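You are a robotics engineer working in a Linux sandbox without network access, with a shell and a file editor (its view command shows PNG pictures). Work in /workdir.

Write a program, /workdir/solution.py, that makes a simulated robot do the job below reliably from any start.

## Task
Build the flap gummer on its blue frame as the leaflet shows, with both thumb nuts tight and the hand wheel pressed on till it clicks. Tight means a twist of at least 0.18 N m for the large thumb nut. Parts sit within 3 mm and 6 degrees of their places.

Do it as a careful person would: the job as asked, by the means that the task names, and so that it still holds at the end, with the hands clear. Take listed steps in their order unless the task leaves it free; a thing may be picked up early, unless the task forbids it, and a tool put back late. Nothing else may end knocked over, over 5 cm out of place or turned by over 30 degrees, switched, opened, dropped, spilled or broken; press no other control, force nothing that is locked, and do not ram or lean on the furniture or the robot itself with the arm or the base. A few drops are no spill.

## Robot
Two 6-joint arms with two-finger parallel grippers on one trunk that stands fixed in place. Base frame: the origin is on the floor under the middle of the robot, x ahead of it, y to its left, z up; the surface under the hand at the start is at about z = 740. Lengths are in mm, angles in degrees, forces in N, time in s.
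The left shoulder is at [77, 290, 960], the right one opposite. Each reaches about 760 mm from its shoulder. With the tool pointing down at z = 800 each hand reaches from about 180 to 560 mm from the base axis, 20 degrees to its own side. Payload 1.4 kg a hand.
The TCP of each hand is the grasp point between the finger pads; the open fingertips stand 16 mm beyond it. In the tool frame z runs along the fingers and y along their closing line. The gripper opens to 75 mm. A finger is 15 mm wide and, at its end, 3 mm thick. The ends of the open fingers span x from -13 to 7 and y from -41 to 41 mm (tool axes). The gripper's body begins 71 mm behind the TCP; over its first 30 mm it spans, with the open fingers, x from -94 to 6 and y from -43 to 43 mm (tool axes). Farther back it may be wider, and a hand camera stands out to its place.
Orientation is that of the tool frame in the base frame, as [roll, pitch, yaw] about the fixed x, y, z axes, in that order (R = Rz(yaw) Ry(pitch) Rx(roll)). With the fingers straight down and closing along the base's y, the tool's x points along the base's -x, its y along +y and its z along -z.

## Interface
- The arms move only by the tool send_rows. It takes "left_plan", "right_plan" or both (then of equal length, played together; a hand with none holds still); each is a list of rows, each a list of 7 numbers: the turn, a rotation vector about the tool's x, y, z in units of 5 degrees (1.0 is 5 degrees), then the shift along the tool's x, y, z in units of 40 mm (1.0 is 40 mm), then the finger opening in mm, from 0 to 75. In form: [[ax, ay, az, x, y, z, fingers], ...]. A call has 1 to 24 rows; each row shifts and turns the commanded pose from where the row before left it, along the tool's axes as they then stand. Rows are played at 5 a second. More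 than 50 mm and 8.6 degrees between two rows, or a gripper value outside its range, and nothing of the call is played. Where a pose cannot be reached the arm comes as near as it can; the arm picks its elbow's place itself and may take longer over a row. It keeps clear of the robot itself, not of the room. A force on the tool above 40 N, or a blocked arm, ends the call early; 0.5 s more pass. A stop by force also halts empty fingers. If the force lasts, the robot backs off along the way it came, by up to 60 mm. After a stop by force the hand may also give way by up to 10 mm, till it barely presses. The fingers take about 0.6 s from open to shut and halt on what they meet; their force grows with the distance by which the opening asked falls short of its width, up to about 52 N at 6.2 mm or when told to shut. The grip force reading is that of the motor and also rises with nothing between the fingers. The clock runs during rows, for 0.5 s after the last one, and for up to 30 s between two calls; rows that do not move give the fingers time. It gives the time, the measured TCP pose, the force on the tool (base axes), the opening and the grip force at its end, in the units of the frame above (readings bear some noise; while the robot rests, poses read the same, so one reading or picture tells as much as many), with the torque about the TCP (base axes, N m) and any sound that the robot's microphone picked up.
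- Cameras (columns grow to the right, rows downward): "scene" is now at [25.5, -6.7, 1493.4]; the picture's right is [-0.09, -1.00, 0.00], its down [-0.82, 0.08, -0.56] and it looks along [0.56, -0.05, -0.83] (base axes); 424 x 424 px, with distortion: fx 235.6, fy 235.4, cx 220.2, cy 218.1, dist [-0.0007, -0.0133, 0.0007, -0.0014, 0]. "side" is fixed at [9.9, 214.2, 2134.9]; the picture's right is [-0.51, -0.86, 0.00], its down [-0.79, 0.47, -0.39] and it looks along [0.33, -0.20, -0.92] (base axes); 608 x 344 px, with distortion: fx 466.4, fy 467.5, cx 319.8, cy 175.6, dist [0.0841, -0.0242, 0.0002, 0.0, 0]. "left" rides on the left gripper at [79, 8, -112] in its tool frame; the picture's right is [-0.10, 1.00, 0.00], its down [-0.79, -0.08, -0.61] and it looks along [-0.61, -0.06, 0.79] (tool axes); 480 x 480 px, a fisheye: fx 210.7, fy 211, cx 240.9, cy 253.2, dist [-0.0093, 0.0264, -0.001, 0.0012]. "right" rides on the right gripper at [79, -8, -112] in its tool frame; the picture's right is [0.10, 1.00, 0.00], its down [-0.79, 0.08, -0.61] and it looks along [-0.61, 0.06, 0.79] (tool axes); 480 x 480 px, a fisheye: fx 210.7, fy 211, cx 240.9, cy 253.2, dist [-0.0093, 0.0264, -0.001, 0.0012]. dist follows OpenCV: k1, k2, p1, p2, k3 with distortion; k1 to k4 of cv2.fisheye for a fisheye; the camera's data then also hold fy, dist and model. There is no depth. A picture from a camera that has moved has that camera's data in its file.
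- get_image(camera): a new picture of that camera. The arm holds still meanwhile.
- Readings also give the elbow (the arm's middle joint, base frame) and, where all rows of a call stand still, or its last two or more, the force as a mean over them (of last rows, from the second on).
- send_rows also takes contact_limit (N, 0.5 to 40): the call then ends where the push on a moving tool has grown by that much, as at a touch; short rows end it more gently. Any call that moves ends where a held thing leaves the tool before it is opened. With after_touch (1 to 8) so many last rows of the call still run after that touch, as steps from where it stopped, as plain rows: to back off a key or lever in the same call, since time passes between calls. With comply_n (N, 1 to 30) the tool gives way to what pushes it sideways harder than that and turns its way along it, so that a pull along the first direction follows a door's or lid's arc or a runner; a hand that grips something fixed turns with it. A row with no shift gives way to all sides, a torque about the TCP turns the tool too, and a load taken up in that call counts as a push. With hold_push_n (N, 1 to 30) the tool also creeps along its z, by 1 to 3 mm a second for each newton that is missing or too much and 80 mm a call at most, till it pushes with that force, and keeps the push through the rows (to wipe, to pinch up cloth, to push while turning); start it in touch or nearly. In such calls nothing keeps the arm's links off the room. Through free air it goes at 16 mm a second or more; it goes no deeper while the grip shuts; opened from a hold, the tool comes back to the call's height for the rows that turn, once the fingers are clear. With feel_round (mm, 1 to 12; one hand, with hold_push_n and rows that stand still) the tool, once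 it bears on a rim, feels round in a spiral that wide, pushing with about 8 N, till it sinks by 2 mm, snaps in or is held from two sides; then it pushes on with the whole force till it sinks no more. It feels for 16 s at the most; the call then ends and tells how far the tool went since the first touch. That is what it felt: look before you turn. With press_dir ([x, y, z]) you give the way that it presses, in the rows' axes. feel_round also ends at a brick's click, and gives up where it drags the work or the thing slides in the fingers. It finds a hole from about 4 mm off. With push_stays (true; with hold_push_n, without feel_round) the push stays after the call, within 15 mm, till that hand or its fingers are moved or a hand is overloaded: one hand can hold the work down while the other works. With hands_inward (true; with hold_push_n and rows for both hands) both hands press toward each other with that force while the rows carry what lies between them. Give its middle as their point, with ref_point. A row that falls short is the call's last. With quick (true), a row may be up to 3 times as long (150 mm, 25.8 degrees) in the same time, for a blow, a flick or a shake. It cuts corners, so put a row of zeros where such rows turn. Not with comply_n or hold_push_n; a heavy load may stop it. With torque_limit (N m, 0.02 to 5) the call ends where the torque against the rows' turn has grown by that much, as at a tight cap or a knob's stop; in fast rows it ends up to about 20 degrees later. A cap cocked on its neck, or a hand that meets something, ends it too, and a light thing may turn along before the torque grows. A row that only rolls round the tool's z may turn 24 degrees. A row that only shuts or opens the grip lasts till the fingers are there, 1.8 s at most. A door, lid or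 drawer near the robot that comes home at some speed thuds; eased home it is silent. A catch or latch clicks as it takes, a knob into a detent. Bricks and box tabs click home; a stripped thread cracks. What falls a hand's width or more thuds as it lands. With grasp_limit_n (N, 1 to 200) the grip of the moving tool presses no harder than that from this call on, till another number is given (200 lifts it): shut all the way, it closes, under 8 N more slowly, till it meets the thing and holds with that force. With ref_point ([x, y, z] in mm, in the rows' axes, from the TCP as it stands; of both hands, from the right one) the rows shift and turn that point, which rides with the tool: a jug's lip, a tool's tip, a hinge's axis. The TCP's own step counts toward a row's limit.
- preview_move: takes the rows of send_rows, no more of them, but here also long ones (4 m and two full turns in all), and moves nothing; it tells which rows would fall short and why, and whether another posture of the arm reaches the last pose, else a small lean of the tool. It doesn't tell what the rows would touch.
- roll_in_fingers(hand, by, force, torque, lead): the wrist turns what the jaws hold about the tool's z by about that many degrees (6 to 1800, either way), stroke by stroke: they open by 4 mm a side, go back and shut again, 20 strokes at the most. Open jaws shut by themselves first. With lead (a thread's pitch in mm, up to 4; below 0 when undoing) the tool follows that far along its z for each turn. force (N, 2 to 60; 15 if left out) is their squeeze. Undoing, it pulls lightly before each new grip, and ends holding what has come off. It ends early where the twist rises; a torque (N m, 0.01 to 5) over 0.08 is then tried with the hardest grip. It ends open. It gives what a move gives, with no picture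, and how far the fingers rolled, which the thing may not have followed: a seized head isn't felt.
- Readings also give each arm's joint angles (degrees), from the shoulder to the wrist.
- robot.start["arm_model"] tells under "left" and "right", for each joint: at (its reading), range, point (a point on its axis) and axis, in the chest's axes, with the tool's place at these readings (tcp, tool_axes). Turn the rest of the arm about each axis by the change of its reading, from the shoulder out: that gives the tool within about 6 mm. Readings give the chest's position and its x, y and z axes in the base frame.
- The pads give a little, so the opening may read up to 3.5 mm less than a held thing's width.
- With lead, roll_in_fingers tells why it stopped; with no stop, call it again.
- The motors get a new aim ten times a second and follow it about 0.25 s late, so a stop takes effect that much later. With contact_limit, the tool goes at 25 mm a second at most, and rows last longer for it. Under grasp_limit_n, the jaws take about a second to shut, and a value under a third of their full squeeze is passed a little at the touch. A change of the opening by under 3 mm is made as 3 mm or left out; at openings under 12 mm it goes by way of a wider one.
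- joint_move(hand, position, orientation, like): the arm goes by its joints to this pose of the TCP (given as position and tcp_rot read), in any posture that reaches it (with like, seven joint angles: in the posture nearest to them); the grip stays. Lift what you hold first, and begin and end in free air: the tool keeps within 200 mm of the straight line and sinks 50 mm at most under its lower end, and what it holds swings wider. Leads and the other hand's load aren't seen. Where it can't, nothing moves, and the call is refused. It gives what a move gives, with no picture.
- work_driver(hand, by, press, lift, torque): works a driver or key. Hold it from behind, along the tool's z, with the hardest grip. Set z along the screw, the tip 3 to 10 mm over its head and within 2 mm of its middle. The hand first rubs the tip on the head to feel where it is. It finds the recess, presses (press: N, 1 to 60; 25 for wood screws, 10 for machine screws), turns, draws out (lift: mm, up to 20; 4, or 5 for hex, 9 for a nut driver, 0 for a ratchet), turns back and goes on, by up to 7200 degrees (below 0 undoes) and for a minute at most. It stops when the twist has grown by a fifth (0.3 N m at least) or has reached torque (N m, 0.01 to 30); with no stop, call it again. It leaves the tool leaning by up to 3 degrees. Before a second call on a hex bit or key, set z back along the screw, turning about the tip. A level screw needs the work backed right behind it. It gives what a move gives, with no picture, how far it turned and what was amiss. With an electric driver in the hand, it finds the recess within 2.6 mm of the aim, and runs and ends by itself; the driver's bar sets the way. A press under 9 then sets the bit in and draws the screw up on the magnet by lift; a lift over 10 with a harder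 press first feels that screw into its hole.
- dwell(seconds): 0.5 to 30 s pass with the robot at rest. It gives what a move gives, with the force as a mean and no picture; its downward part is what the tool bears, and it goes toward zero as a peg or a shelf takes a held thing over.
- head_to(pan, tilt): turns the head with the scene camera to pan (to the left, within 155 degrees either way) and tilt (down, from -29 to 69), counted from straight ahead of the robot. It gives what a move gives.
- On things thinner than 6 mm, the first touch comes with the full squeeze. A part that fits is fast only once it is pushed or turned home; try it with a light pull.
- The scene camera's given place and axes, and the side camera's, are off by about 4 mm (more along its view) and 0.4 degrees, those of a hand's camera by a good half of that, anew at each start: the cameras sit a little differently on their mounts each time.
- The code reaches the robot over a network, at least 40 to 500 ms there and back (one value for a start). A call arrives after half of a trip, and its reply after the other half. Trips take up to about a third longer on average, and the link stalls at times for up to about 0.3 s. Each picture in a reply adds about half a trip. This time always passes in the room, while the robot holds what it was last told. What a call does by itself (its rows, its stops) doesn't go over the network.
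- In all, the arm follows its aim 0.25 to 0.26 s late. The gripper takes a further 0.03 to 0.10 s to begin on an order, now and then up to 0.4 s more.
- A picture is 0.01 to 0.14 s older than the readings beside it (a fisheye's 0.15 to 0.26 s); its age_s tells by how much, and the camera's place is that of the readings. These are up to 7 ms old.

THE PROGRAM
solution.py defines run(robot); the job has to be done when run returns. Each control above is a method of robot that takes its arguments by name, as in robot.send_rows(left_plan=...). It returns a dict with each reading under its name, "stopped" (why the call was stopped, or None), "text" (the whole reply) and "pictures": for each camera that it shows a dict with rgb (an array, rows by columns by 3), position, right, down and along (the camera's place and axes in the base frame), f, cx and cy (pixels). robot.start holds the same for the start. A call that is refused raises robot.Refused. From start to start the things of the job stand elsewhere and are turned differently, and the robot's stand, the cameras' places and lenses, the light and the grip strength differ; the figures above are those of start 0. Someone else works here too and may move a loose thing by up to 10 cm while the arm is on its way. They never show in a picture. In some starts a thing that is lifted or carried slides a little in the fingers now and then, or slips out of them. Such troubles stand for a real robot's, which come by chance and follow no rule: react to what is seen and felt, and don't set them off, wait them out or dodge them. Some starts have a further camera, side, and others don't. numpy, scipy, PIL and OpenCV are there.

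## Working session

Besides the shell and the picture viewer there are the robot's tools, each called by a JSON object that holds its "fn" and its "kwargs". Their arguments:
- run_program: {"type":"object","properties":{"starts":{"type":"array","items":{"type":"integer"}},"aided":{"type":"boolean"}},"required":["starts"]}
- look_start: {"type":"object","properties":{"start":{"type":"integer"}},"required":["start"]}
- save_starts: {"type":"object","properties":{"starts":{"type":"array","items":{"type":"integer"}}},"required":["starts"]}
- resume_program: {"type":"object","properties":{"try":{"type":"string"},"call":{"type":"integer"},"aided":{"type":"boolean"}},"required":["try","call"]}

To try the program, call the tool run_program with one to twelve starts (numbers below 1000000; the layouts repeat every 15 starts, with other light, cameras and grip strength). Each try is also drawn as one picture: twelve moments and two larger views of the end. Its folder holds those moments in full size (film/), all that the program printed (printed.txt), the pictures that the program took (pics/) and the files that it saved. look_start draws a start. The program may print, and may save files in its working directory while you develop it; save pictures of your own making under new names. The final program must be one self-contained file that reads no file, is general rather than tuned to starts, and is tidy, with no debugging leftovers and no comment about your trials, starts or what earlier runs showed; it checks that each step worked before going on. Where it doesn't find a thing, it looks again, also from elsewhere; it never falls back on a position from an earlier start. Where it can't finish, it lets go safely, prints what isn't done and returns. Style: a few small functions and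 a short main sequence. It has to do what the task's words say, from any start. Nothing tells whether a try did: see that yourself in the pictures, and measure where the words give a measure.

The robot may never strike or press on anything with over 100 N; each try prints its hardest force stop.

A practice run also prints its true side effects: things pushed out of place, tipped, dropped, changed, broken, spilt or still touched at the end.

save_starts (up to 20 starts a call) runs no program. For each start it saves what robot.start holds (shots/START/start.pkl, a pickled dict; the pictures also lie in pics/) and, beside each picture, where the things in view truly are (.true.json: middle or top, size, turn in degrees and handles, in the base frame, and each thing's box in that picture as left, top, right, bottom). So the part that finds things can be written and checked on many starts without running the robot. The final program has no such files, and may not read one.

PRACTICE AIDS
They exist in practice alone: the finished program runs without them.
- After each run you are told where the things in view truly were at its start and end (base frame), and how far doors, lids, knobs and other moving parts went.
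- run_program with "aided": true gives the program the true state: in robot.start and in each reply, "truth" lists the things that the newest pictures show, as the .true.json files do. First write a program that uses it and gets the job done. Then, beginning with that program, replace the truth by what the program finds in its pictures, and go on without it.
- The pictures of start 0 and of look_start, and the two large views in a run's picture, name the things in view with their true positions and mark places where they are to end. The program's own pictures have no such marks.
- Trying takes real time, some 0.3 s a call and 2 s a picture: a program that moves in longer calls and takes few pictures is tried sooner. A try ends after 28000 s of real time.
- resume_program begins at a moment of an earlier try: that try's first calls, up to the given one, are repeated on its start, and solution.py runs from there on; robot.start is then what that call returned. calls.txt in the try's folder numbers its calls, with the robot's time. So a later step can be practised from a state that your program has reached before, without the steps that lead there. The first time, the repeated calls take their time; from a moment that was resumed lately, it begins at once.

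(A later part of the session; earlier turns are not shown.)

```bash
cd /workdir && cat dev/xrun.py; cat src/h_survey.py
```

```text
# ======== development wrapper: logging, checkpoints, resume
import pickle,os,time,glob,sys,traceback
np.set_printoptions(precision=1,suppress=True,linewidth=200)
START=int(os.getcwd().split('start')[-1].split('_')[0])
class Proxy:
    def __init__(s,robot): s.r,s.start,s.Refused,s.n,s.t=robot,robot.start,robot.Refused,0,robot.start['time']
    def __getattr__(s,name):
        def call(**k):
            if s.t>HARD: raise SystemError('time limit')
            try: r=getattr(s.r,name)(**k)
            except s.Refused as e: log('   REFUSED',name,e);s.n+=1;raise
            s.n+=1;s.t=r.get('time',s.t)
            extra=[l for l in r['text'].split('\n') if not l.startswith(('time','left_','right_','chest','head','right joints','left joints','left camera','right camera','stops so far')) and name!='get_image']
            if extra: log('   !',name,' | '.join(extra)[:400])
            if r.get('truth') and name=='get_image': s.truth=r['truth']
            dump(('call',s.n,name,{a:b for a,b in k.items()},{a:b for a,b in r.items() if a not in('pictures','truth','text')}))
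            return r
        return call
LOG=open('log.txt','w');DUMP=open('dump.pkl','wb');PX=None;GO_ON=False;HARD=3300
def log(*a): _print(f'[{PX.n:4d} {PX.t:6.1f}]',*a,file=LOG,flush=True)
_print=print
def print(*a): log('PRINT',*a)
def dump(x): pickle.dump(x,DUMP);DUMP.flush()
def logged(name,show=lambda r,*a,**k:''):
    f=globals()[name]
    def g(*a,**k):
        t0=time.process_time()
        try: r=f(*a,**k)
        except Trouble as e: log(name,'TROUBLE',e);raise
        t0=time.process_time()-t0
        log(name,show(r,*a,**k),f'cpu{t0:.0f}' if t0>5 else '');return r
    globals()[name]=g
NM={'gummer frame':'frame','bearing block':'block','brass gumming roller':'brass roller','red pressure roller':'red roller','paste trough':'trough','wiper bar':'wiper','feed table':'table','guide fence':'fence','cap plate':'cap','rubber buffer':'buffer','large thumb nut':'nut','hand wheel':'wheel'}
def true_rel(kind,where):
    T=getattr(PX,'truth',None)
    if not isinstance(T,list): return ''
    F=[t for t in T if NM.get(t['name'])=='frame'];c=[t for t in T if NM.get(t['name'])==kind and norm(t['centre']-where[:3,3])<50]
    if not F or not c: return ''
    t=min(c,key=lambda t:norm(t['centre']-where[:3,3]));p=carry(inv(on_bench(*F[0]['centre'][:2],F[0]['yaw'])@shift(0,-.85)),t['centre'])[0]
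    return f"TRUE {p[:2]} foot {t['foot_top_z'][0]-740:.0f} tilt {t['tilt']}"
_track=track
def track(work,view,thing,spread,reach=0,guess=None):
    before=thing.pose;f=_track(work,view,thing,spread,reach,guess);h=view.hand
    rel=inv(work.frame.pose)@f.pose
    log('   fit',thing.kind,'%.2f'%f.share,'moved',difference(before,f.pose),('in frame',np.r_[rotvec(alike(thing.kind,rel,np.eye(4))),rel[:3,3]]) if thing.on else 'z %.1f'%(f.pose[2,3]-740),true_rel(thing.kind,f.pose) if thing.on else '')
    dump(('fit',PX.n,h.name,view.joints,h.gap,h.offsets,h.mount,thing.kind,before,f.pose,f.share,np.array(spread),[(t.kind,t.pose) for t in work.besides(thing)]));return f
_look=Hand.look
def look(h):
    v=_look(h);dump(('look',PX.n,h.name,v.joints,h.gap,h.offsets,h.mount));return v
Hand.look=look
_settle=Hand.settle
def settle(h,goal,place,spread,dip=False,tries=6):
    n=PX.n;_settle(h,goal,place,spread,dip,tries);here=carry(h.pose@inv(goal),place)[0];e=np.r_[rotvec(goal@inv(h.pose)),place-here]
    if dip: J=h.slopes(h.joints,here)[1];e=e-J*e[5]/J[5]
    log('   settle',PX.n-n,'calls, left',e)
Hand.settle=settle
_dip=Hand.dip
def dip(h,place,depth):
    z=h.pose[2,3];_dip(h,place,depth);log('   dip %.1f went %.1f'%(depth,z-h.pose[2,3]),'F',h.reply[h.name+'_force'])
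Hand.dip=dip
_grip=Hand.grip
def grip(h,o,s=FIRM): _grip(h,o,s);log('   grip %.0f/%.0f'%(o,s),'->',h.gap,h.reply[h.name+'_grip_force'],'z %.1f'%(h.pose[2,3]-740),'F',h.reply[h.name+'_force'])
Hand.grip=grip
_glide=Hand.glide
def glide(h,path,*a):
    _glide(h,path,*a)
    if h.lead.any(): log('   push lead',h.lead,'short',path[-1]-h.joints,'off',difference(h.tool_at(path[-1]),h.pose),'gap',h.gap,'F',h.reply[h.name+'_force'],h.reply[h.name+'_wrist_torque']) if not(h.held and h.held.kind=='wheel') else log('   rub',W.in_frame(h.held),'F',h.reply[h.name+'_force']@W.frame.pose[:3,:3])
Hand.glide=glide
def yawof(p): return np.r_[p[:2,3],np.degrees(np.arctan2(p[1,0],p[0,0]))].round()
def showleg(l): return f"{l.hand.name[0]} w{l.grasp.width} t{np.degrees(np.arccos(-l.grasp.tool[2,2])):.0f} c{l.grasp.cost:.0f} {l.source[:2,3].round()}>{l.target[:2,3].round()} q{l.hand.joints_for(l.target@l.grasp.tool).round()}"
logged('plan',lambda r,w,p,*a:f'{p.kind} {r[0]:.1f} '+' || '.join(map(showleg,r[1])))
logged('lower',lambda r,h,g,*a:f'off {difference(g,h.pose)}')
logged('choose_tow',lambda r,w:f'{yawof(r.path[0])} > {yawof(r.path[-1])} n {len(r.strokes)} cost {r.cost:.0f} way {[p.kind for p in in_the_way(w,r.path)]}')
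_pull=pull
def pull(w,pin,path):
    h,t=tow_hold(w,pin,path) or (None,None)
    if h: log('PULL',h.name,'pin',pin[:3,3],'by',((path[-1]-path[0])@pin)[:2,3],'z',t[:3,2]*57,'y',t[:3,1]*57,'q',h.joints_for(t))
    _pull(w,pin,path);log('PULLED',yawof(path[0]),'want',yawof(path[-1]),'got',yawof(w.frame.pose),'pin off',((w.frame.pose-path[-1])@pin)[:2,3])
_along=along_sight
def along_sight(part,eye,rise): log('   along sight %.1f'%rise);_along(part,eye,rise)
_twist=twist
def twist(h,tools):
    r=_twist(h,tools);log('   twist %.2f'%r,'arc',5*len(tools)-5,'short',h.joints_for(tools[-1])-h.joints,'T',[round(x,2) for x in h.reply[h.name+'_wrist_torque']],'gap',h.gap,h.reply[h.name+'_grip_force']);return r
logged('identify',lambda r,t,k,p,*a:f'{k} {p[:2].round()} {r[0]:.2f}')
def things_(r,w,*a):
    dump(('world',PX.n,[(t.kind,t.pose,t.on is w.frame) for t in w.things],w.bench.__dict__,[(h.offsets,h.mount) for h in w.hands]))
    return f'{len(w.things)} missing {[k for k in KINDS if missing(w.things,k)]} offsets {w.hands[0].offsets} {w.hands[1].offsets}'
logged('survey',things_);logged('search',things_)
for n_ in('set_down','mount','enter','drag','take_pin','recover','press_on','screw_on','draw_nearer','feel_height','turn_down'): logged(n_)
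for n_ in('see_mounted','pick','sink','thread','tighten','push_home'): logged(n_,lambda r,*a:r)
def checkpoint(work,tag):
    r=[h.robot for h in work.hands]
    state=dict(hands=[{k:v for k,v in h.__dict__.items() if k not in('held','reply','robot')} for h in work.hands],tag=tag,n=PX.n,bench=work.bench and work.bench.__dict__,
               things=[(t.kind,t.local,None if t.on is None else 'frame' if t.on is work.frame else t.on.name) for t in work.things],
               more={k:v for k,v in work.__dict__.items() if k not in('hands','things','frame','bench','fitted')})
    import gzip;pickle.dump(state,gzip.open(f'/workdir/data/ck/{START}_{PX.t:.1f}.pkl','wb',1));log('CHECKPOINT',tag)
def restore(robot):
    import gzip;st=pickle.load(gzip.open(max((f for f in glob.glob(f'/workdir/data/ck/{START}_*.pkl') if -.1<PX.t-float(f.split('_')[-1][:-4])<.9),key=os.path.getmtime),'rb'))
    w=Work.__new__(Work);w.hands=[];w.things=[];w.mishaps=[];w.lost=[];w.doubted=[];w.tours=1;w.__dict__.update(st['more']);PX.n=st['n'];w.bench=Bench.__new__(Bench);w.bench.__dict__=st['bench']
    for d in st['hands']:
        h=Hand.__new__(Hand);h.__dict__.update(d);h.robot=robot;h.held=None;h.reply=robot.start;w.hands.append(h)
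    for k,local,on in st['things']:
        t=Thing(k,local);w.things.append(t);w.frame=w.things[0]
        if on: t.on=w.frame if on=='frame' else w.hands[on=='right']
        if on and on!='frame': t.on.held=t
    w.fitted=[t for t in w.things if t.on is w.frame]
    return w,st['tag']
def begin(robot):
    global PX
    PX=Proxy(robot)
    if PX.t>0: return restore(PX)
    return Work(PX),None
def stages(robot,steps,limit=1e9):
    """steps: list of 'survey','frame' or indices of STEPS"""
    global W
    work,tag=begin(robot);W=work;todo=steps[steps.index(tag):] if tag is not None else steps
    try:
        for step in todo:
            if PX.t>limit: break
            if step!='survey': checkpoint(work,step)
            if step=='survey': take_stock(work,'brass roller')
            elif step=='frame': bring_frame(work)
            elif callable(globals().get(step)): globals()[step](work)
            else:
                try: deliver(work,*STEPS[step])
                except (Trouble,Unfinished) as e:
                    if not GO_ON: raise
                    log('GAVE UP',step,e);_print('GAVE UP',step,e)
        else: checkpoint(work,'end');log('ALL DONE')
    except Exception as e: log('END',traceback.format_exc()[-600:] if not isinstance(e,(Trouble,Unfinished)) else e);_print('END',repr(e)[:200])
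    return work


# ---------------------------------------------------------------- looking over the bench

# Where the left hand looks from, and mirrored the right: swing and reach from the shoulder, tilt and turn of the tool.
TOUR = [(110, 340, 15, 0), (90, 300, 5, -20), (75, 440, 30, 0), (50, 330, 10, 30), (40, 470, 35, -10), (15, 330, 10, 0),
        (10, 480, 35, 45), (-10, 330, 5, 50), (-20, 480, 40, -10), (-25, 400, 20, -60), (-45, 470, 40, 20), (-55, 330, 10, -30)]


def glance(work, hand, swing, reach, tilt, spin):
    """A view from high over the bench."""
    around = about("z", swing)
    travel(work, hand, pose(around @ about("z", spin) @ about("y", -tilt) @ DOWN, hand.shoulder + around @ [reach, 0, -35]))
    return hand.look()


def look_at(work, place):
    """Views of a place from two sides, by the nearer hand."""
    hand = min(work.hands, key=lambda hand: norm(hand.shoulder - place))
    x, y, _ = place - hand.shoulder
    swing, reach = np.degrees(np.arctan2(y, x)), np.clip(np.hypot(x, y) - 40, 260, 570)
    return [glance(work, hand, swing + s * 2500 / reach, reach, (reach - 260) / 7, -s * 25) for s in BOTH]


def find_frame(work, views):
    """Finds the frame, and with its help the errors of the arms."""
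    for hand in work.hands:
        align_camera(hand, [view for view in views if view.hand is hand][:8])
    fits = frame_fits(views, work.fitted)
    work.frame.put(levelled("frame", fits[0].pose))
    calibrate(work.hands, [(work.frame, fits)])
    return [(work.frame, fits)]


def look_closer(work, tops, found):
    """Goes through the weak sightings and the unexplained spots for what is still missing."""
    bench, ways = work.bench, {kind: stances(kind)[:None if work.mishaps or work.tours > 1 else 1] for kind in KINDS}
    work.things = things = work.besides(*[part for part in work.loose if part.shape.radius < 45 and bench.around(part.corners) < .7])
    found = found + [identify(tops, kind, place, things, ways[kind]) for kind in KINDS if missing(things, kind)
                     for place in bench.spots(tops, things) + [place for lost, place in work.lost if lost == kind][-5:]]
    tried, visited = [], [np.zeros(3)]
    for support, kind, fits in sorted(found, key=lambda item: -item[0]):
        new = newcomer(things, kind, fits)
        if new and support > .15 and len(visited) < 8 and min(norm(hand.shoulder - new.place) for hand in work.hands) < 840:
            if norm(visited - new.place).min() > 60:
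                visited.append(new.place)
                tops += [TopView(view) for view in look_at(work, new.place)]
            share, _, fits = identify(tops, kind, new.place, things, ways[kind])
            tried.append((share * min(1, bench.around(new.corners) + .3) ** 2, kind, fits))
            add_things(work, tried, .42)
    add_things(work, tried, .3)


def survey(work):
    """Looks over the whole bench and finds all that is not yet mounted."""
    views, aside = [], (0, 8, -8)[work.tours % 3]
    work.tours += 1
    for hand in work.hands:
        hand.opening = 75
        views += [glance(work, hand, (swing + aside) * hand.side, reach, tilt, (spin + 2 * aside) * hand.side)
                  for swing, reach, tilt, spin in TOUR]
    seen, tops = find_frame(work, views), [TopView(view) for view in views]
    work.forget(*work.loose)
    things, work.bench = work.things, Bench(tops, work.frame)
    found = sightings(tops, work.bench, [kind for kind in KINDS if missing(things, kind) and kind != "brass roller"], things)
    calibrate(work.hands, seen + add_things(work, found, .45) + add_furniture(work, tops))
    work.bench.account_for(tops, things)
    look_closer(work, tops, found)
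    add_furniture(work, tops)
    work.bench.account_for(tops, work.things)


def take_stock(work, kind):
    """Surveys the bench, each time from other places, till a loose part of this kind is found."""
    for _ in range(3):
        with contextlib.suppress(Trouble):
            survey(work)
            if any(part.kind == kind for part in work.loose):
                return
    raise Unfinished(f"the {kind} is not to be found")


def search(work, kind, place):
    """Looks for a lost part around a place."""
    tops = [TopView(view) for view in look_at(work, place)]
    places = [spot for spot in (place, *work.bench.spots(tops, work.things)) if norm((spot - place)[:2]) < 220]
    found = [identify(tops, kind, spot, work.things, stances(kind)) for spot in places]
    add_things(work, found + sightings(tops, work.bench, [kind], work.things), .38)
```

```bash
cd /workdir && cat src/a_geometry.py src/c_vision.py src/i_frame.py
```

```text
"""Builds the flap gummer with two soft arms, guided by the hand cameras. Lengths in mm, angles in degrees."""
import collections
import contextlib
import functools
import itertools

import cv2
import numpy as np
from scipy.optimize import least_squares
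from scipy.spatial import ConvexHull
from scipy.spatial.transform import Rotation

BENCH = 740.0
FIRM = 200
DOWN = np.diag([-1.0, 1, -1])
UP = np.array([0.0, 0, 1])


class Trouble(Exception):
    """A step did not work out, but may be tried again."""


class Unfinished(Exception):
    """The job cannot be finished."""


# ---------------------------------------------------------------- geometry

def turn(vector):
    return Rotation.from_rotvec(np.array(vector, float), degrees=True).as_matrix()


def rotvec(rotation):
    return Rotation.from_matrix(rotation[..., :3, :3]).as_rotvec(degrees=True)


def about(axis, angle):
    return turn(np.multiply.outer(angle, np.eye(3)["xyz".index(axis)]))


def pose(rotation=np.eye(3), place=(0, 0, 0)):
    out = np.zeros(np.broadcast_shapes(np.shape(rotation)[:-2], np.shape(place)[:-1]) + (4, 4))
    out[..., :3, :3], out[..., :3, 3], out[..., 3, 3] = rotation, place, 1
    return out


def shift(x=0, y=0, z=0):
    return pose(place=(x, y, z))


def on_bench(x, y, yaw):
    return pose(about("z", yaw), np.stack(np.broadcast_arrays(x, y, BENCH), -1))


def nudge(six):
    """The pose for a rotation vector and a shift."""
    return pose(turn(six[:3]), six[3:])


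def difference(a, b):
    """The rotation vector and shift, in a's axes, that lead from a to b."""
    step = inv(a) @ b
    return np.concatenate([rotvec(step), step[..., :3, 3]], -1)


def carry(where, points):
    return np.asarray(points) @ np.swapaxes(where[..., :3, :3], -1, -2) + where[..., None, :3, 3]


def unit(vector):
    return vector / (norm(vector)[..., None] + 1e-12)


def norm(vector):
    return np.sqrt(np.einsum("...i,...i", vector, vector))


def line(a, b, step=12.0):
    """Poses on the straight way from a to b, without a."""
    six = difference(a, b)
    count = int(max(norm(six[3:]) / step, norm(six[:3]) / 4)) + 1
    return [a @ nudge(six * (i + 1) / count) for i in range(count)]


inv = np.linalg.inv


# ---------------------------------------------------------------- seeing

def tint(rgb):
    red, green, blue = np.moveaxis(rgb, -1, 0)
    light = (red + green + blue) / 3 + .2
    return np.stack([(red - blue) / light, (green - (red + blue) / 2) / light, np.log(np.maximum(light, .1) / 1.2)], -1)


def cast(scene, rays):
    """Depth, colour and normal at which rays from the camera meet the scene: (shape, pose in the camera) pairs."""
    normals = np.vstack([shape.normals @ where[:3, :3].T for shape, where in scene]).astype(np.float32)
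    offsets = np.concatenate([shape.offsets + shape.normals @ where[:3, :3].T @ where[:3, 3] for shape, where in scene])
    solids = [solid for shape, _ in scene for solid in shape.solids]
    first = np.cumsum([0] + [len(solid.offsets) for solid in solids[:-1]])
    slope = rays.astype(np.float32) @ normals.T + np.float32(1e-9)
    reach, far = (offsets - .03).astype(np.float32) / slope, np.float32(1e9)
    enter = np.where(slope < 0, reach, -far)
    near = np.maximum.reduceat(enter, first, 1)
    near[(near > np.minimum.reduceat(np.where(slope < 0, far, reach), first, 1)) | (near < 0)] = far
    depth, colours = near.min(1), np.array([solid.colour for solid in solids])
    return depth, np.where(depth < far, colours[near.argmin(1)], 0), normals[(enter == depth[:, None]).argmax(1)]


class View:
    """A picture of a hand's fisheye camera, balanced on the grey gripper so that the bench is about 1, 1, 1."""

    def __init__(self, picture, hand):
        self.hand, self.joints = hand, hand.joints
        self.focal, self.centre = np.float32([(picture["f"], picture["fy"]), (picture["cx"], picture["cy"])])
        self.bend = np.float32([*picture["dist"][::-1], 1])
        self.gripper = Shape(*finger(-1, hand.gap, 1.2), *finger(1, hand.gap, 1.2), *PALM, step=50)
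        grey = picture["rgb"][400:450, 215:265].mean((0, 1)) + 1
        self.white = 100 * grey / grey.mean() * [1.025, 1.01, .965]
        self.raw = picture["rgb"]

    @property
    @functools.lru_cache(5)
    def rgb(self):
        return np.float32(self.raw / self.white)

    @property
    def pose(self):
        return self.hand.tool_at(self.joints) @ self.hand.mount

    def project(self, points):
        """Pixels of points in the camera's axes."""
        off = norm(points[..., :2])[..., None] + 1e-9
        angle = np.arctan2(off, points[..., 2:])
        return points[..., :2] / off * angle * np.polyval(self.bend, angle ** 2) * self.focal + self.centre

    def rays(self, pixels):
        flat = (pixels - self.centre) / self.focal
        angle = off = norm(flat)[..., None] + 1e-9
        for _ in range(8):
            angle = off / np.polyval(self.bend, angle ** 2)
        return np.concatenate([flat / off * np.sin(angle), np.cos(angle)], -1)

    def inside(self, pixels):
        return ((pixels > 3) & (pixels < len(self.raw) - 4)).all(-1) & (norm(pixels - self.centre) < 235)

    def hidden(self, pixels):
        """Whether the gripper covers these pixels."""
        mask = np.zeros(self.raw.shape[:2], np.uint8)
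        for solid in self.gripper.solids:
            for face in solid.faces:
                cv2.fillConvexPoly(mask, self.project(carry(inv(self.hand.mount), face)).round().astype(np.int32), 1)
        return cv2.remap(cv2.dilate(mask, np.ones((11, 11))), pixels.astype(np.float32), None, cv2.INTER_NEAREST) > 0

    def sample(self, pixels, smooth=cv2.INTER_LINEAR):
        return cv2.remap(self.rgb, pixels.astype(np.float32), None, smooth)

    def scene(self, shape, where, others):
        """The shape, the gripper and such other things as lie in line with the shape, in the camera's axes."""
        if others is None:
            return [(shape, inv(self.pose) @ where)]
        back = inv(self.pose)
        scene = [(s, back @ p) for s, p in [(shape, where), *[(o.shape, o.pose) for o in others]]]
        middles = np.array([carry(p, s.middle)[0] for s, p in scene])
        sizes = np.arcsin(np.minimum([s.radius for s, _ in scene] / norm(middles), 1))
        near = np.arccos(np.clip(unit(middles) @ unit(middles[0]), -1, 1)) < sizes + sizes[0]
        return [*itertools.compress(scene, near), (self.gripper, inv(self.hand.mount))]


class Edges:
    """The edges of a shape that should show in a view, and the steps of colour that are due across them."""

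    def __init__(self, view, shape, where, others, most=800):
        scene = view.scene(shape, where, others)
        self.view, self.pose = view, scene[0][1]
        points, tangents, bevels = shape.outline(inv(self.pose)[:3, 3])
        seen = carry(self.pose, points)
        keep = np.flatnonzero(view.inside(view.project(seen)))
        keep = keep[np.linspace(0, len(keep) - 1, min(len(keep), most)).astype(int)]
        keep = keep[cast(scene, unit(seen[keep]))[0] > norm(seen[keep]) - 1 - 4 * bevels[keep]]
        if len(keep) < 8:
            raise Trouble("the thing is out of sight")
        pixels = view.project(seen[keep])
        across = unit(view.project(seen[keep] + .1 * tangents[keep] @ self.pose[:3, :3].T) - pixels) @ [[0, 1], [-1, 0]]
        gap = (.9 + 95 * bevels[keep] / norm(seen[keep]))[:, None] * across
        (_, a, facing_a), (_, b, facing_b) = (cast(scene, view.rays(pixels + s * gap)) for s in BOTH)
        real = ((a != b) | ((facing_a * facing_b).sum(1) < .8)) & (a + b > 0) & (a != FINGER) & (b != FINGER)
        if real.sum() < 8:
            raise Trouble("the thing is hidden")
        self.points, self.pixels, self.across = points[keep[real]], pixels[real], across[real]
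        step = np.nan_to_num(TINTS[b[real]] - TINTS[a[real]])
        hue = norm(step[:, :2])[:, None]
        self.due = np.where(hue > .3, step * [1, 1, 0] / (.4 * hue ** 2 + 1e-6), np.sign(step) * [0, 0, 6.5])
        self.worth = np.where(self.due.any(1), 1, .5)
        sorts = 64 * np.maximum(a, b)[real] + 4 * np.minimum(a, b)[real] + np.abs(tangents[keep[real]]).argmax(1)
        self.rarity = (np.bincount(sorts)[sorts] + 6.0) ** -.6

    def share(self, weights):
        """How much of the edges these weights stand for; each sort of edge has a say, however short it is."""
        return self.rarity @ weights / (self.rarity @ self.worth + .5)

    def contrast(self, before, after):
        agree = np.clip(np.einsum("ijk,ik->ij", tint(after) - tint(before), self.due), 0, 1)
        step = norm(after - before) / (np.einsum("ijk->ij", after + before) / 3 + .6)
        return np.where(self.worth[:, None] < 1, .5, agree) * step ** 2 / (step ** 2 + .12 ** 2)

    def search(self, reach):
        """Lists the steps in the picture along each edge's normal, with their weights."""
        offsets = np.arange(-reach - 1.5, reach + 1.6, .5)
        lines = self.pixels[:, None] + offsets[:, None] * self.across[:, None]
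        along = (self.across @ [[0, 1], [-1, 0]])[:, None]
        colours = sum(self.view.sample(lines + s * along, cv2.INTER_CUBIC) for s in (-.8, 0, .8)) / 3
        steps = norm(colours[:, 2:] - colours[:, :-2])
        a, b, c = steps[:, 1:-3], steps[:, 2:-2], steps[:, 3:-1]
        peak = (b > a) & (b >= c)
        self.offsets = offsets[3:-3] + peak * .25 * (a - c) / np.minimum(a - 2 * b + c, -1e-6)
        self.weights = peak * self.contrast(colours[:, :-6], colours[:, 6:])

    def match(self, moved, blur):
        weights = self.weights * np.exp(-(self.offsets - moved[:, None]) ** 2 / (2 * blur ** 2))
        best = np.arange(len(moved)), weights.argmax(1)
        return self.offsets[best] - moved, weights[best]

    def slopes(self):
        """How far each edge moves in the picture when the shape turns or shifts in its own axes."""
        seen = carry(self.pose, self.points)
        slope = np.stack([((self.view.project(seen + .01 * axis) - self.pixels) * self.across).sum(1) * 100
                          for axis in self.pose[:3, :3].T], 1)
        return np.hstack([np.radians(np.cross(self.points, slope)), slope])

    def best_slide(self, reach):
        """The pixel of the edges' middle before and after the slide that lays them best on the picture, and a score."""
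        stride = 1 + reach // 12
        slides = np.mgrid[-reach:reach + 1:stride, -reach:reach + 1:stride].reshape(2, -1).T
        sides = (self.view.sample((self.pixels + s * (.5 + .7 * stride) * self.across)[:, None] + slides) for s in BOTH)
        scores = self.share(self.contrast(*sides))
        return self.pixels.mean(0) + [(0, 0), slides[scores.argmax()]], scores.max()


def slide(view, shape, guess, reach, others=()):
    """Moves the shape level by up to about reach, to where its edges agree best with the picture."""
    edges = Edges(view, shape, guess, others, 250)
    middle = carry(guess, edges.points.mean(0))[0] - view.pose[:3, 3]
    pixels, score = edges.best_slide(int(reach * view.focal[0] / norm(middle)) + 1)
    old, new = (ray * middle[2] / min(ray[2], -.1) for ray in view.rays(pixels) @ view.pose[:3, :3].T)
    return shift(*(new - old)[:2]) @ guess, score


class Fit:
    """A shape's pose as seen in a view, the share of its edges that were found, and how certain the pose is."""

    def __init__(self, view, where, share, certainty):
        self.view, self.in_camera, self.share, self.certainty = view, inv(view.pose) @ where, share, certainty

    @property
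    def pose(self):
        return self.view.pose @ self.in_camera


def refine(view, shape, guess, spread, others=(), blurs=(3, 1.5, .8), start=None):
    """Lays the shape's edges on the picture. spread: how far off the guess may be, as turns and shifts in the
    shape's axes."""
    where, trust = guess if start is None else start, np.diag(1 / np.square(spread, dtype=float))
    for blur in blurs:
        edges = Edges(view, shape, where, others)
        edges.search(int(2 * blur + 1.5))
        slopes, strayed, change = edges.slopes(), difference(guess, where), np.zeros(6)
        for narrowing in (1, 1, .8, .8, .6, .6, .6):
            errors, weights = edges.match(slopes @ change, blur * narrowing)
            pull = slopes.T * weights * min(4, 400 / len(weights))
            change += np.linalg.solve(pull @ slopes + trust, pull @ errors - trust @ (change + strayed))
        where = where @ nudge(change)
    return Fit(view, where, edges.share(edges.match(slopes @ change, 1)[1]), pull @ slopes)



# ---------------------------------------------------------------- bringing the frame within reach

OUTLINE = np.array([(x, y, 0) for x in range(-105, 106, 15) for y in range(-70, 71, 14) if abs(x) == 105 or abs(y) == 70])
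# The room that the hand wheel needs, and the friction of the frame on the bench: its force and its lever.
APRON = np.mgrid[105:171:13, -25:56:16, 0:1].reshape(3, -1).T
DRAG, LEVER = 19.0, 107.0
# The frame is towed in straight strokes by one of its pins, which is free to turn between the fingers.
PULLS = [(shift(s * x, y, z), heading) for s in BOTH for x, y, z in ((66, -51.1, 77), (90, 35.4, 123))
         for heading in range(0, 360, 20)]
Tow = collections.namedtuple("Tow", "cost effort path strokes")


def trailing(pin, heading):
    """The frame's poses, in the axes of the first, while a pin is drawn along a straight line."""
    path, step = [np.eye(4)], about("z", heading) @ [20, 0, 0]
    for _ in range(6):
        at = (path[-1] @ pin)[:3, 3]
        lever = (at - path[-1][:3, 3]) * [1, 1, 0]
        swing = about("z", np.degrees(np.cross(lever, step)[2] / (LEVER ** 2 + lever @ lever)))
        path.append(pose(swing, at + step) @ shift(*-at) @ path[-1])
    return path


def swept(path, margin):
    """The frame's corners along a path, and with a margin at its end."""
    return [*carry(np.array(path), OUTLINE), carry(path[-1], OUTLINE + margin * np.sign(OUTLINE)), carry(path[-1], APRON)]


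def in_the_way(work, path):
    chart = work.bench.covered(swept(path, 14), 12)
    return [part for part in work.loose if part.kind not in ("brass roller", "red roller", "table")
            and work.bench.at(chart, part.corners).any()]


def from_shoulders(work, places):
    return (places[..., None, :] - [hand.shoulder for hand in work.hands]) * [1, 1, 0]


def awkwardness(work, sites, room):
    """A rough cost of building at these sites: seats far from the shoulders or near the trunk, the hand wheel's end
    turned away, the rollers' hand too far off, and too little room around."""
    kinds, seats = zip(*STEPS)
    places = carry(sites, np.array(seats)[:, :3, 3])
    rays = from_shoulders(work, places)
    reach, wheel = norm(rays), kinds.index("wheel")
    away = np.einsum("...ij,...j->...i", unit(rays[..., wheel, :, :]), sites[..., :3, 0])
    side = norm(from_shoulders(work, next(part.place for part in work.loose if part.kind == "brass roller"))).argmin()
    return (np.maximum(reach.min(-1) - 455, 0) @ [.2 if kind == "nut" else .015 for kind in kinds]
            + np.maximum(290 - places[..., 0].min(-1), 0) / 4
            + (40 * np.maximum(away + .1, 0) + np.maximum(reach[..., wheel, :] - 500, 0) / 6).min(-1)
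            + np.maximum(reach[..., kinds.index("brass roller"), side] - 540, 0) / 5
            + 20 * np.exp(-work.bench.at(room, carry(sites, OUTLINE)).min(-1) / 10))


def hindrance(work, site):
    """What the seats cost beyond the least with the frame here. The rollers cannot be set down on their way."""
    things, costs = [Thing("frame", site), *[thing for thing in work.things if thing.kind in ("rack", "rest")]], []
    for kind, seat in STEPS:
        goal = seat_station(work, kind, site @ seat, things)
        sources = [start_station(work, part) for part in work.loose if part.kind == kind and "roller" in kind]
        costs.append(route(*sources or [goal], goal)[0] - (22 if kind == "wheel" else 16))
    return np.clip(costs, 0, 200).sum() / 2


def distinct(tows):
    """The cheapest of the tows that end at about the same site, the cheapest first."""
    cells = {}
    for tow in sorted(tows, key=lambda tow: tow.cost):
        cells.setdefault(tuple((tow.path[-1][:2, [0, 3]] // [.25, 50]).ravel()), tow)
    return list(cells.values())


def tows(work):
    """Ways to tow the frame, from none to several strokes."""
    bench, start = work.bench, levelled("frame", work.frame.pose)
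    fixed = [thing.corners for thing in work.things if thing.kind in ("rack", "rest", "table")]
    room, lane, litter = bench.room(fixed), bench.room(fixed, False), bench.covered([part.corners for part in work.loose], 12)
    least = min(15, bench.at(lane, carry(start, OUTLINE)).min())
    pins, paths = np.array([[pin] for pin, _ in PULLS]), np.array([trailing(*pull) for pull in PULLS])
    found = beam = [Tow(awkwardness(work, start, room), 0, [start], [])]
    for _ in range(7):
        longer = []
        for tow in beam:
            ways = tow.path[-1] @ paths
            outlines, grips = carry(ways, OUTLINE), (ways @ pins)[..., :3, 3]
            able = (bench.at(lane, outlines).min(-1) >= least) & (norm(from_shoulders(work, grips)).min(-1) < 640) & (grips[..., 0] > 260)
            efforts = tow.effort + 4 + np.cumsum(np.where(able, .15 + .3 * bench.at(litter, outlines).any(-1), np.inf), 1)
            costs = efforts + awkwardness(work, ways, room)
            longer += [Tow(costs[i, n], efforts[i, n], [*tow.path, *ways[i, 1:n + 1]], [*tow.strokes, (pins[i, 0], ways[i, :n + 1])])
                       for i, n in np.argwhere(costs < tow.cost + 15) if n in (2, 4, 6)]
        beam = distinct(longer)[:80]
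        found = found + beam
    return found[0], distinct(found[1:])


def tow_hold(work, pin, path):
    """The best hand for a stroke, and its tool's pose at the start; or None."""
    places, choices = (path @ pin)[:, :3, 3], []
    for hand, yaw, tilt in itertools.product(work.hands, range(0, 360, 15), range(-40, 51, 10)):
        tools = pose(about("z", yaw) @ about("y", -tilt) @ DOWN, places) @ PAD
        if np.isfinite(cost := strain(hand, tools, 30).max()):
            cost += max(yielding(hand, tool, (DRAG + 2) * unit(places[-1] - places[0])) for tool in tools[[0, -1]])
            choices.append((cost + unlucky(work, tools).max(), hand, tools))
    for cost, hand, tools in sorted(choices, key=lambda choice: choice[0]):
        rooms = (crowding(work.bench, hand, tool, 26, [Thing("frame", where), *work.besides(work.frame)], 2)
                 for tool, where in zip(tools[::2], path[::2]))
        if np.isfinite(cost) and np.isfinite(sum(rooms)):
            return hand, tools[0]


def choose_tow(work):
    """The tow after which the frame is best put together."""
    stay, others = tows(work)
    best = stay.cost + hindrance(work, stay.path[0]), stay
    for tow in others[:40]:
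        cost = tow.cost + 1.5 * len(in_the_way(work, tow.path))
        if cost < best[0] and (cost := cost + hindrance(work, tow.path[-1])) < best[0] and tow_hold(work, *tow.strokes[0]):
            best = cost, tow
    return best[1]


def take_pin(work, hand, hold):
    """Shuts the fingers on a pin; hold is the tool's pose in the frame's axes."""
    hand.opening = 26
    travel(work, hand, shift(z=60) @ work.frame.pose @ hold)
    see_frame(work, hand.look(), 15)
    hand.move(shift(z=30) @ work.frame.pose @ hold, .5)
    see_frame(work, hand.look())
    goal = work.frame.pose @ hold
    lower(hand, goal)
    hand.settle(goal, goal[:3, 3], np.array([3, 3, 3, 1.2, 1.2, 1.5]), tries=3)
    hand.grip(0)


def drag(work, hand, pin, path):
    """Tows the frame by the gripped pin, leading the soft joints by what the friction takes."""
    start, learned = hand.pose, np.zeros(6)
    for before, after in [*zip(path, path[1:]), path[-2:], path[-2:]]:
        if not hand.gripping:
            raise Trouble("the pin is not between the fingers")
        step = np.r_[(after - before)[:3, 3], LEVER * np.radians(difference(before, after)[2])]
        goal = shift(*((after - path[0]) @ pin)[:3, 3]) @ start
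        joints = hand.nearest(goal)
        hand.lead = learned + hand.give(joints, goal[:3, 3], DRAG * unit(step)[:3])
        hand.glide([joints], .3, False)
        learned = np.clip(learned + .4 * (joints - hand.joints), -8, 8)
        work.frame.put(shift(*(hand.pose - goal)[:2, 3]) @ after)


def pull(work, pin, path):
    """Tows the frame by one stroke and looks where it has got to."""
    hand, tool = tow_hold(work, pin, path) or (None, None)
    if hand:
        try:
            take_pin(work, hand, inv(path[0]) @ tool)
            drag(work, hand, pin, levelled("frame", work.frame.pose) @ inv(path[0]) @ path)
        except Trouble:
            work.mishap()
        release(hand, 70 * UP)
        see_frame(work, hand.look(), 20)


def clear_way(work, path):
    """Sets aside the loose parts that lie on this path of the frame, or beside its end."""
    for part in sorted(in_the_way(work, path), key=lambda part: norm(part.place)):
        with contextlib.suppress(Trouble):
            if part in work.things:
                set_aside(work, part, path[-1])


def bring_frame(work):
    """Clears a way and tows the frame to where the hands can work on it."""
    for _ in range(12):
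        tow = choose_tow(work)
        work.reserved = swept(tow.path, 25)
        if not tow.strokes:
            break
        clear_way(work, tow.path)
        try:
            pull(work, *tow.strokes[0])
        except Trouble:
            take_stock(work, "brass roller")
    work.reserved = swept([work.frame.pose], 25)
```

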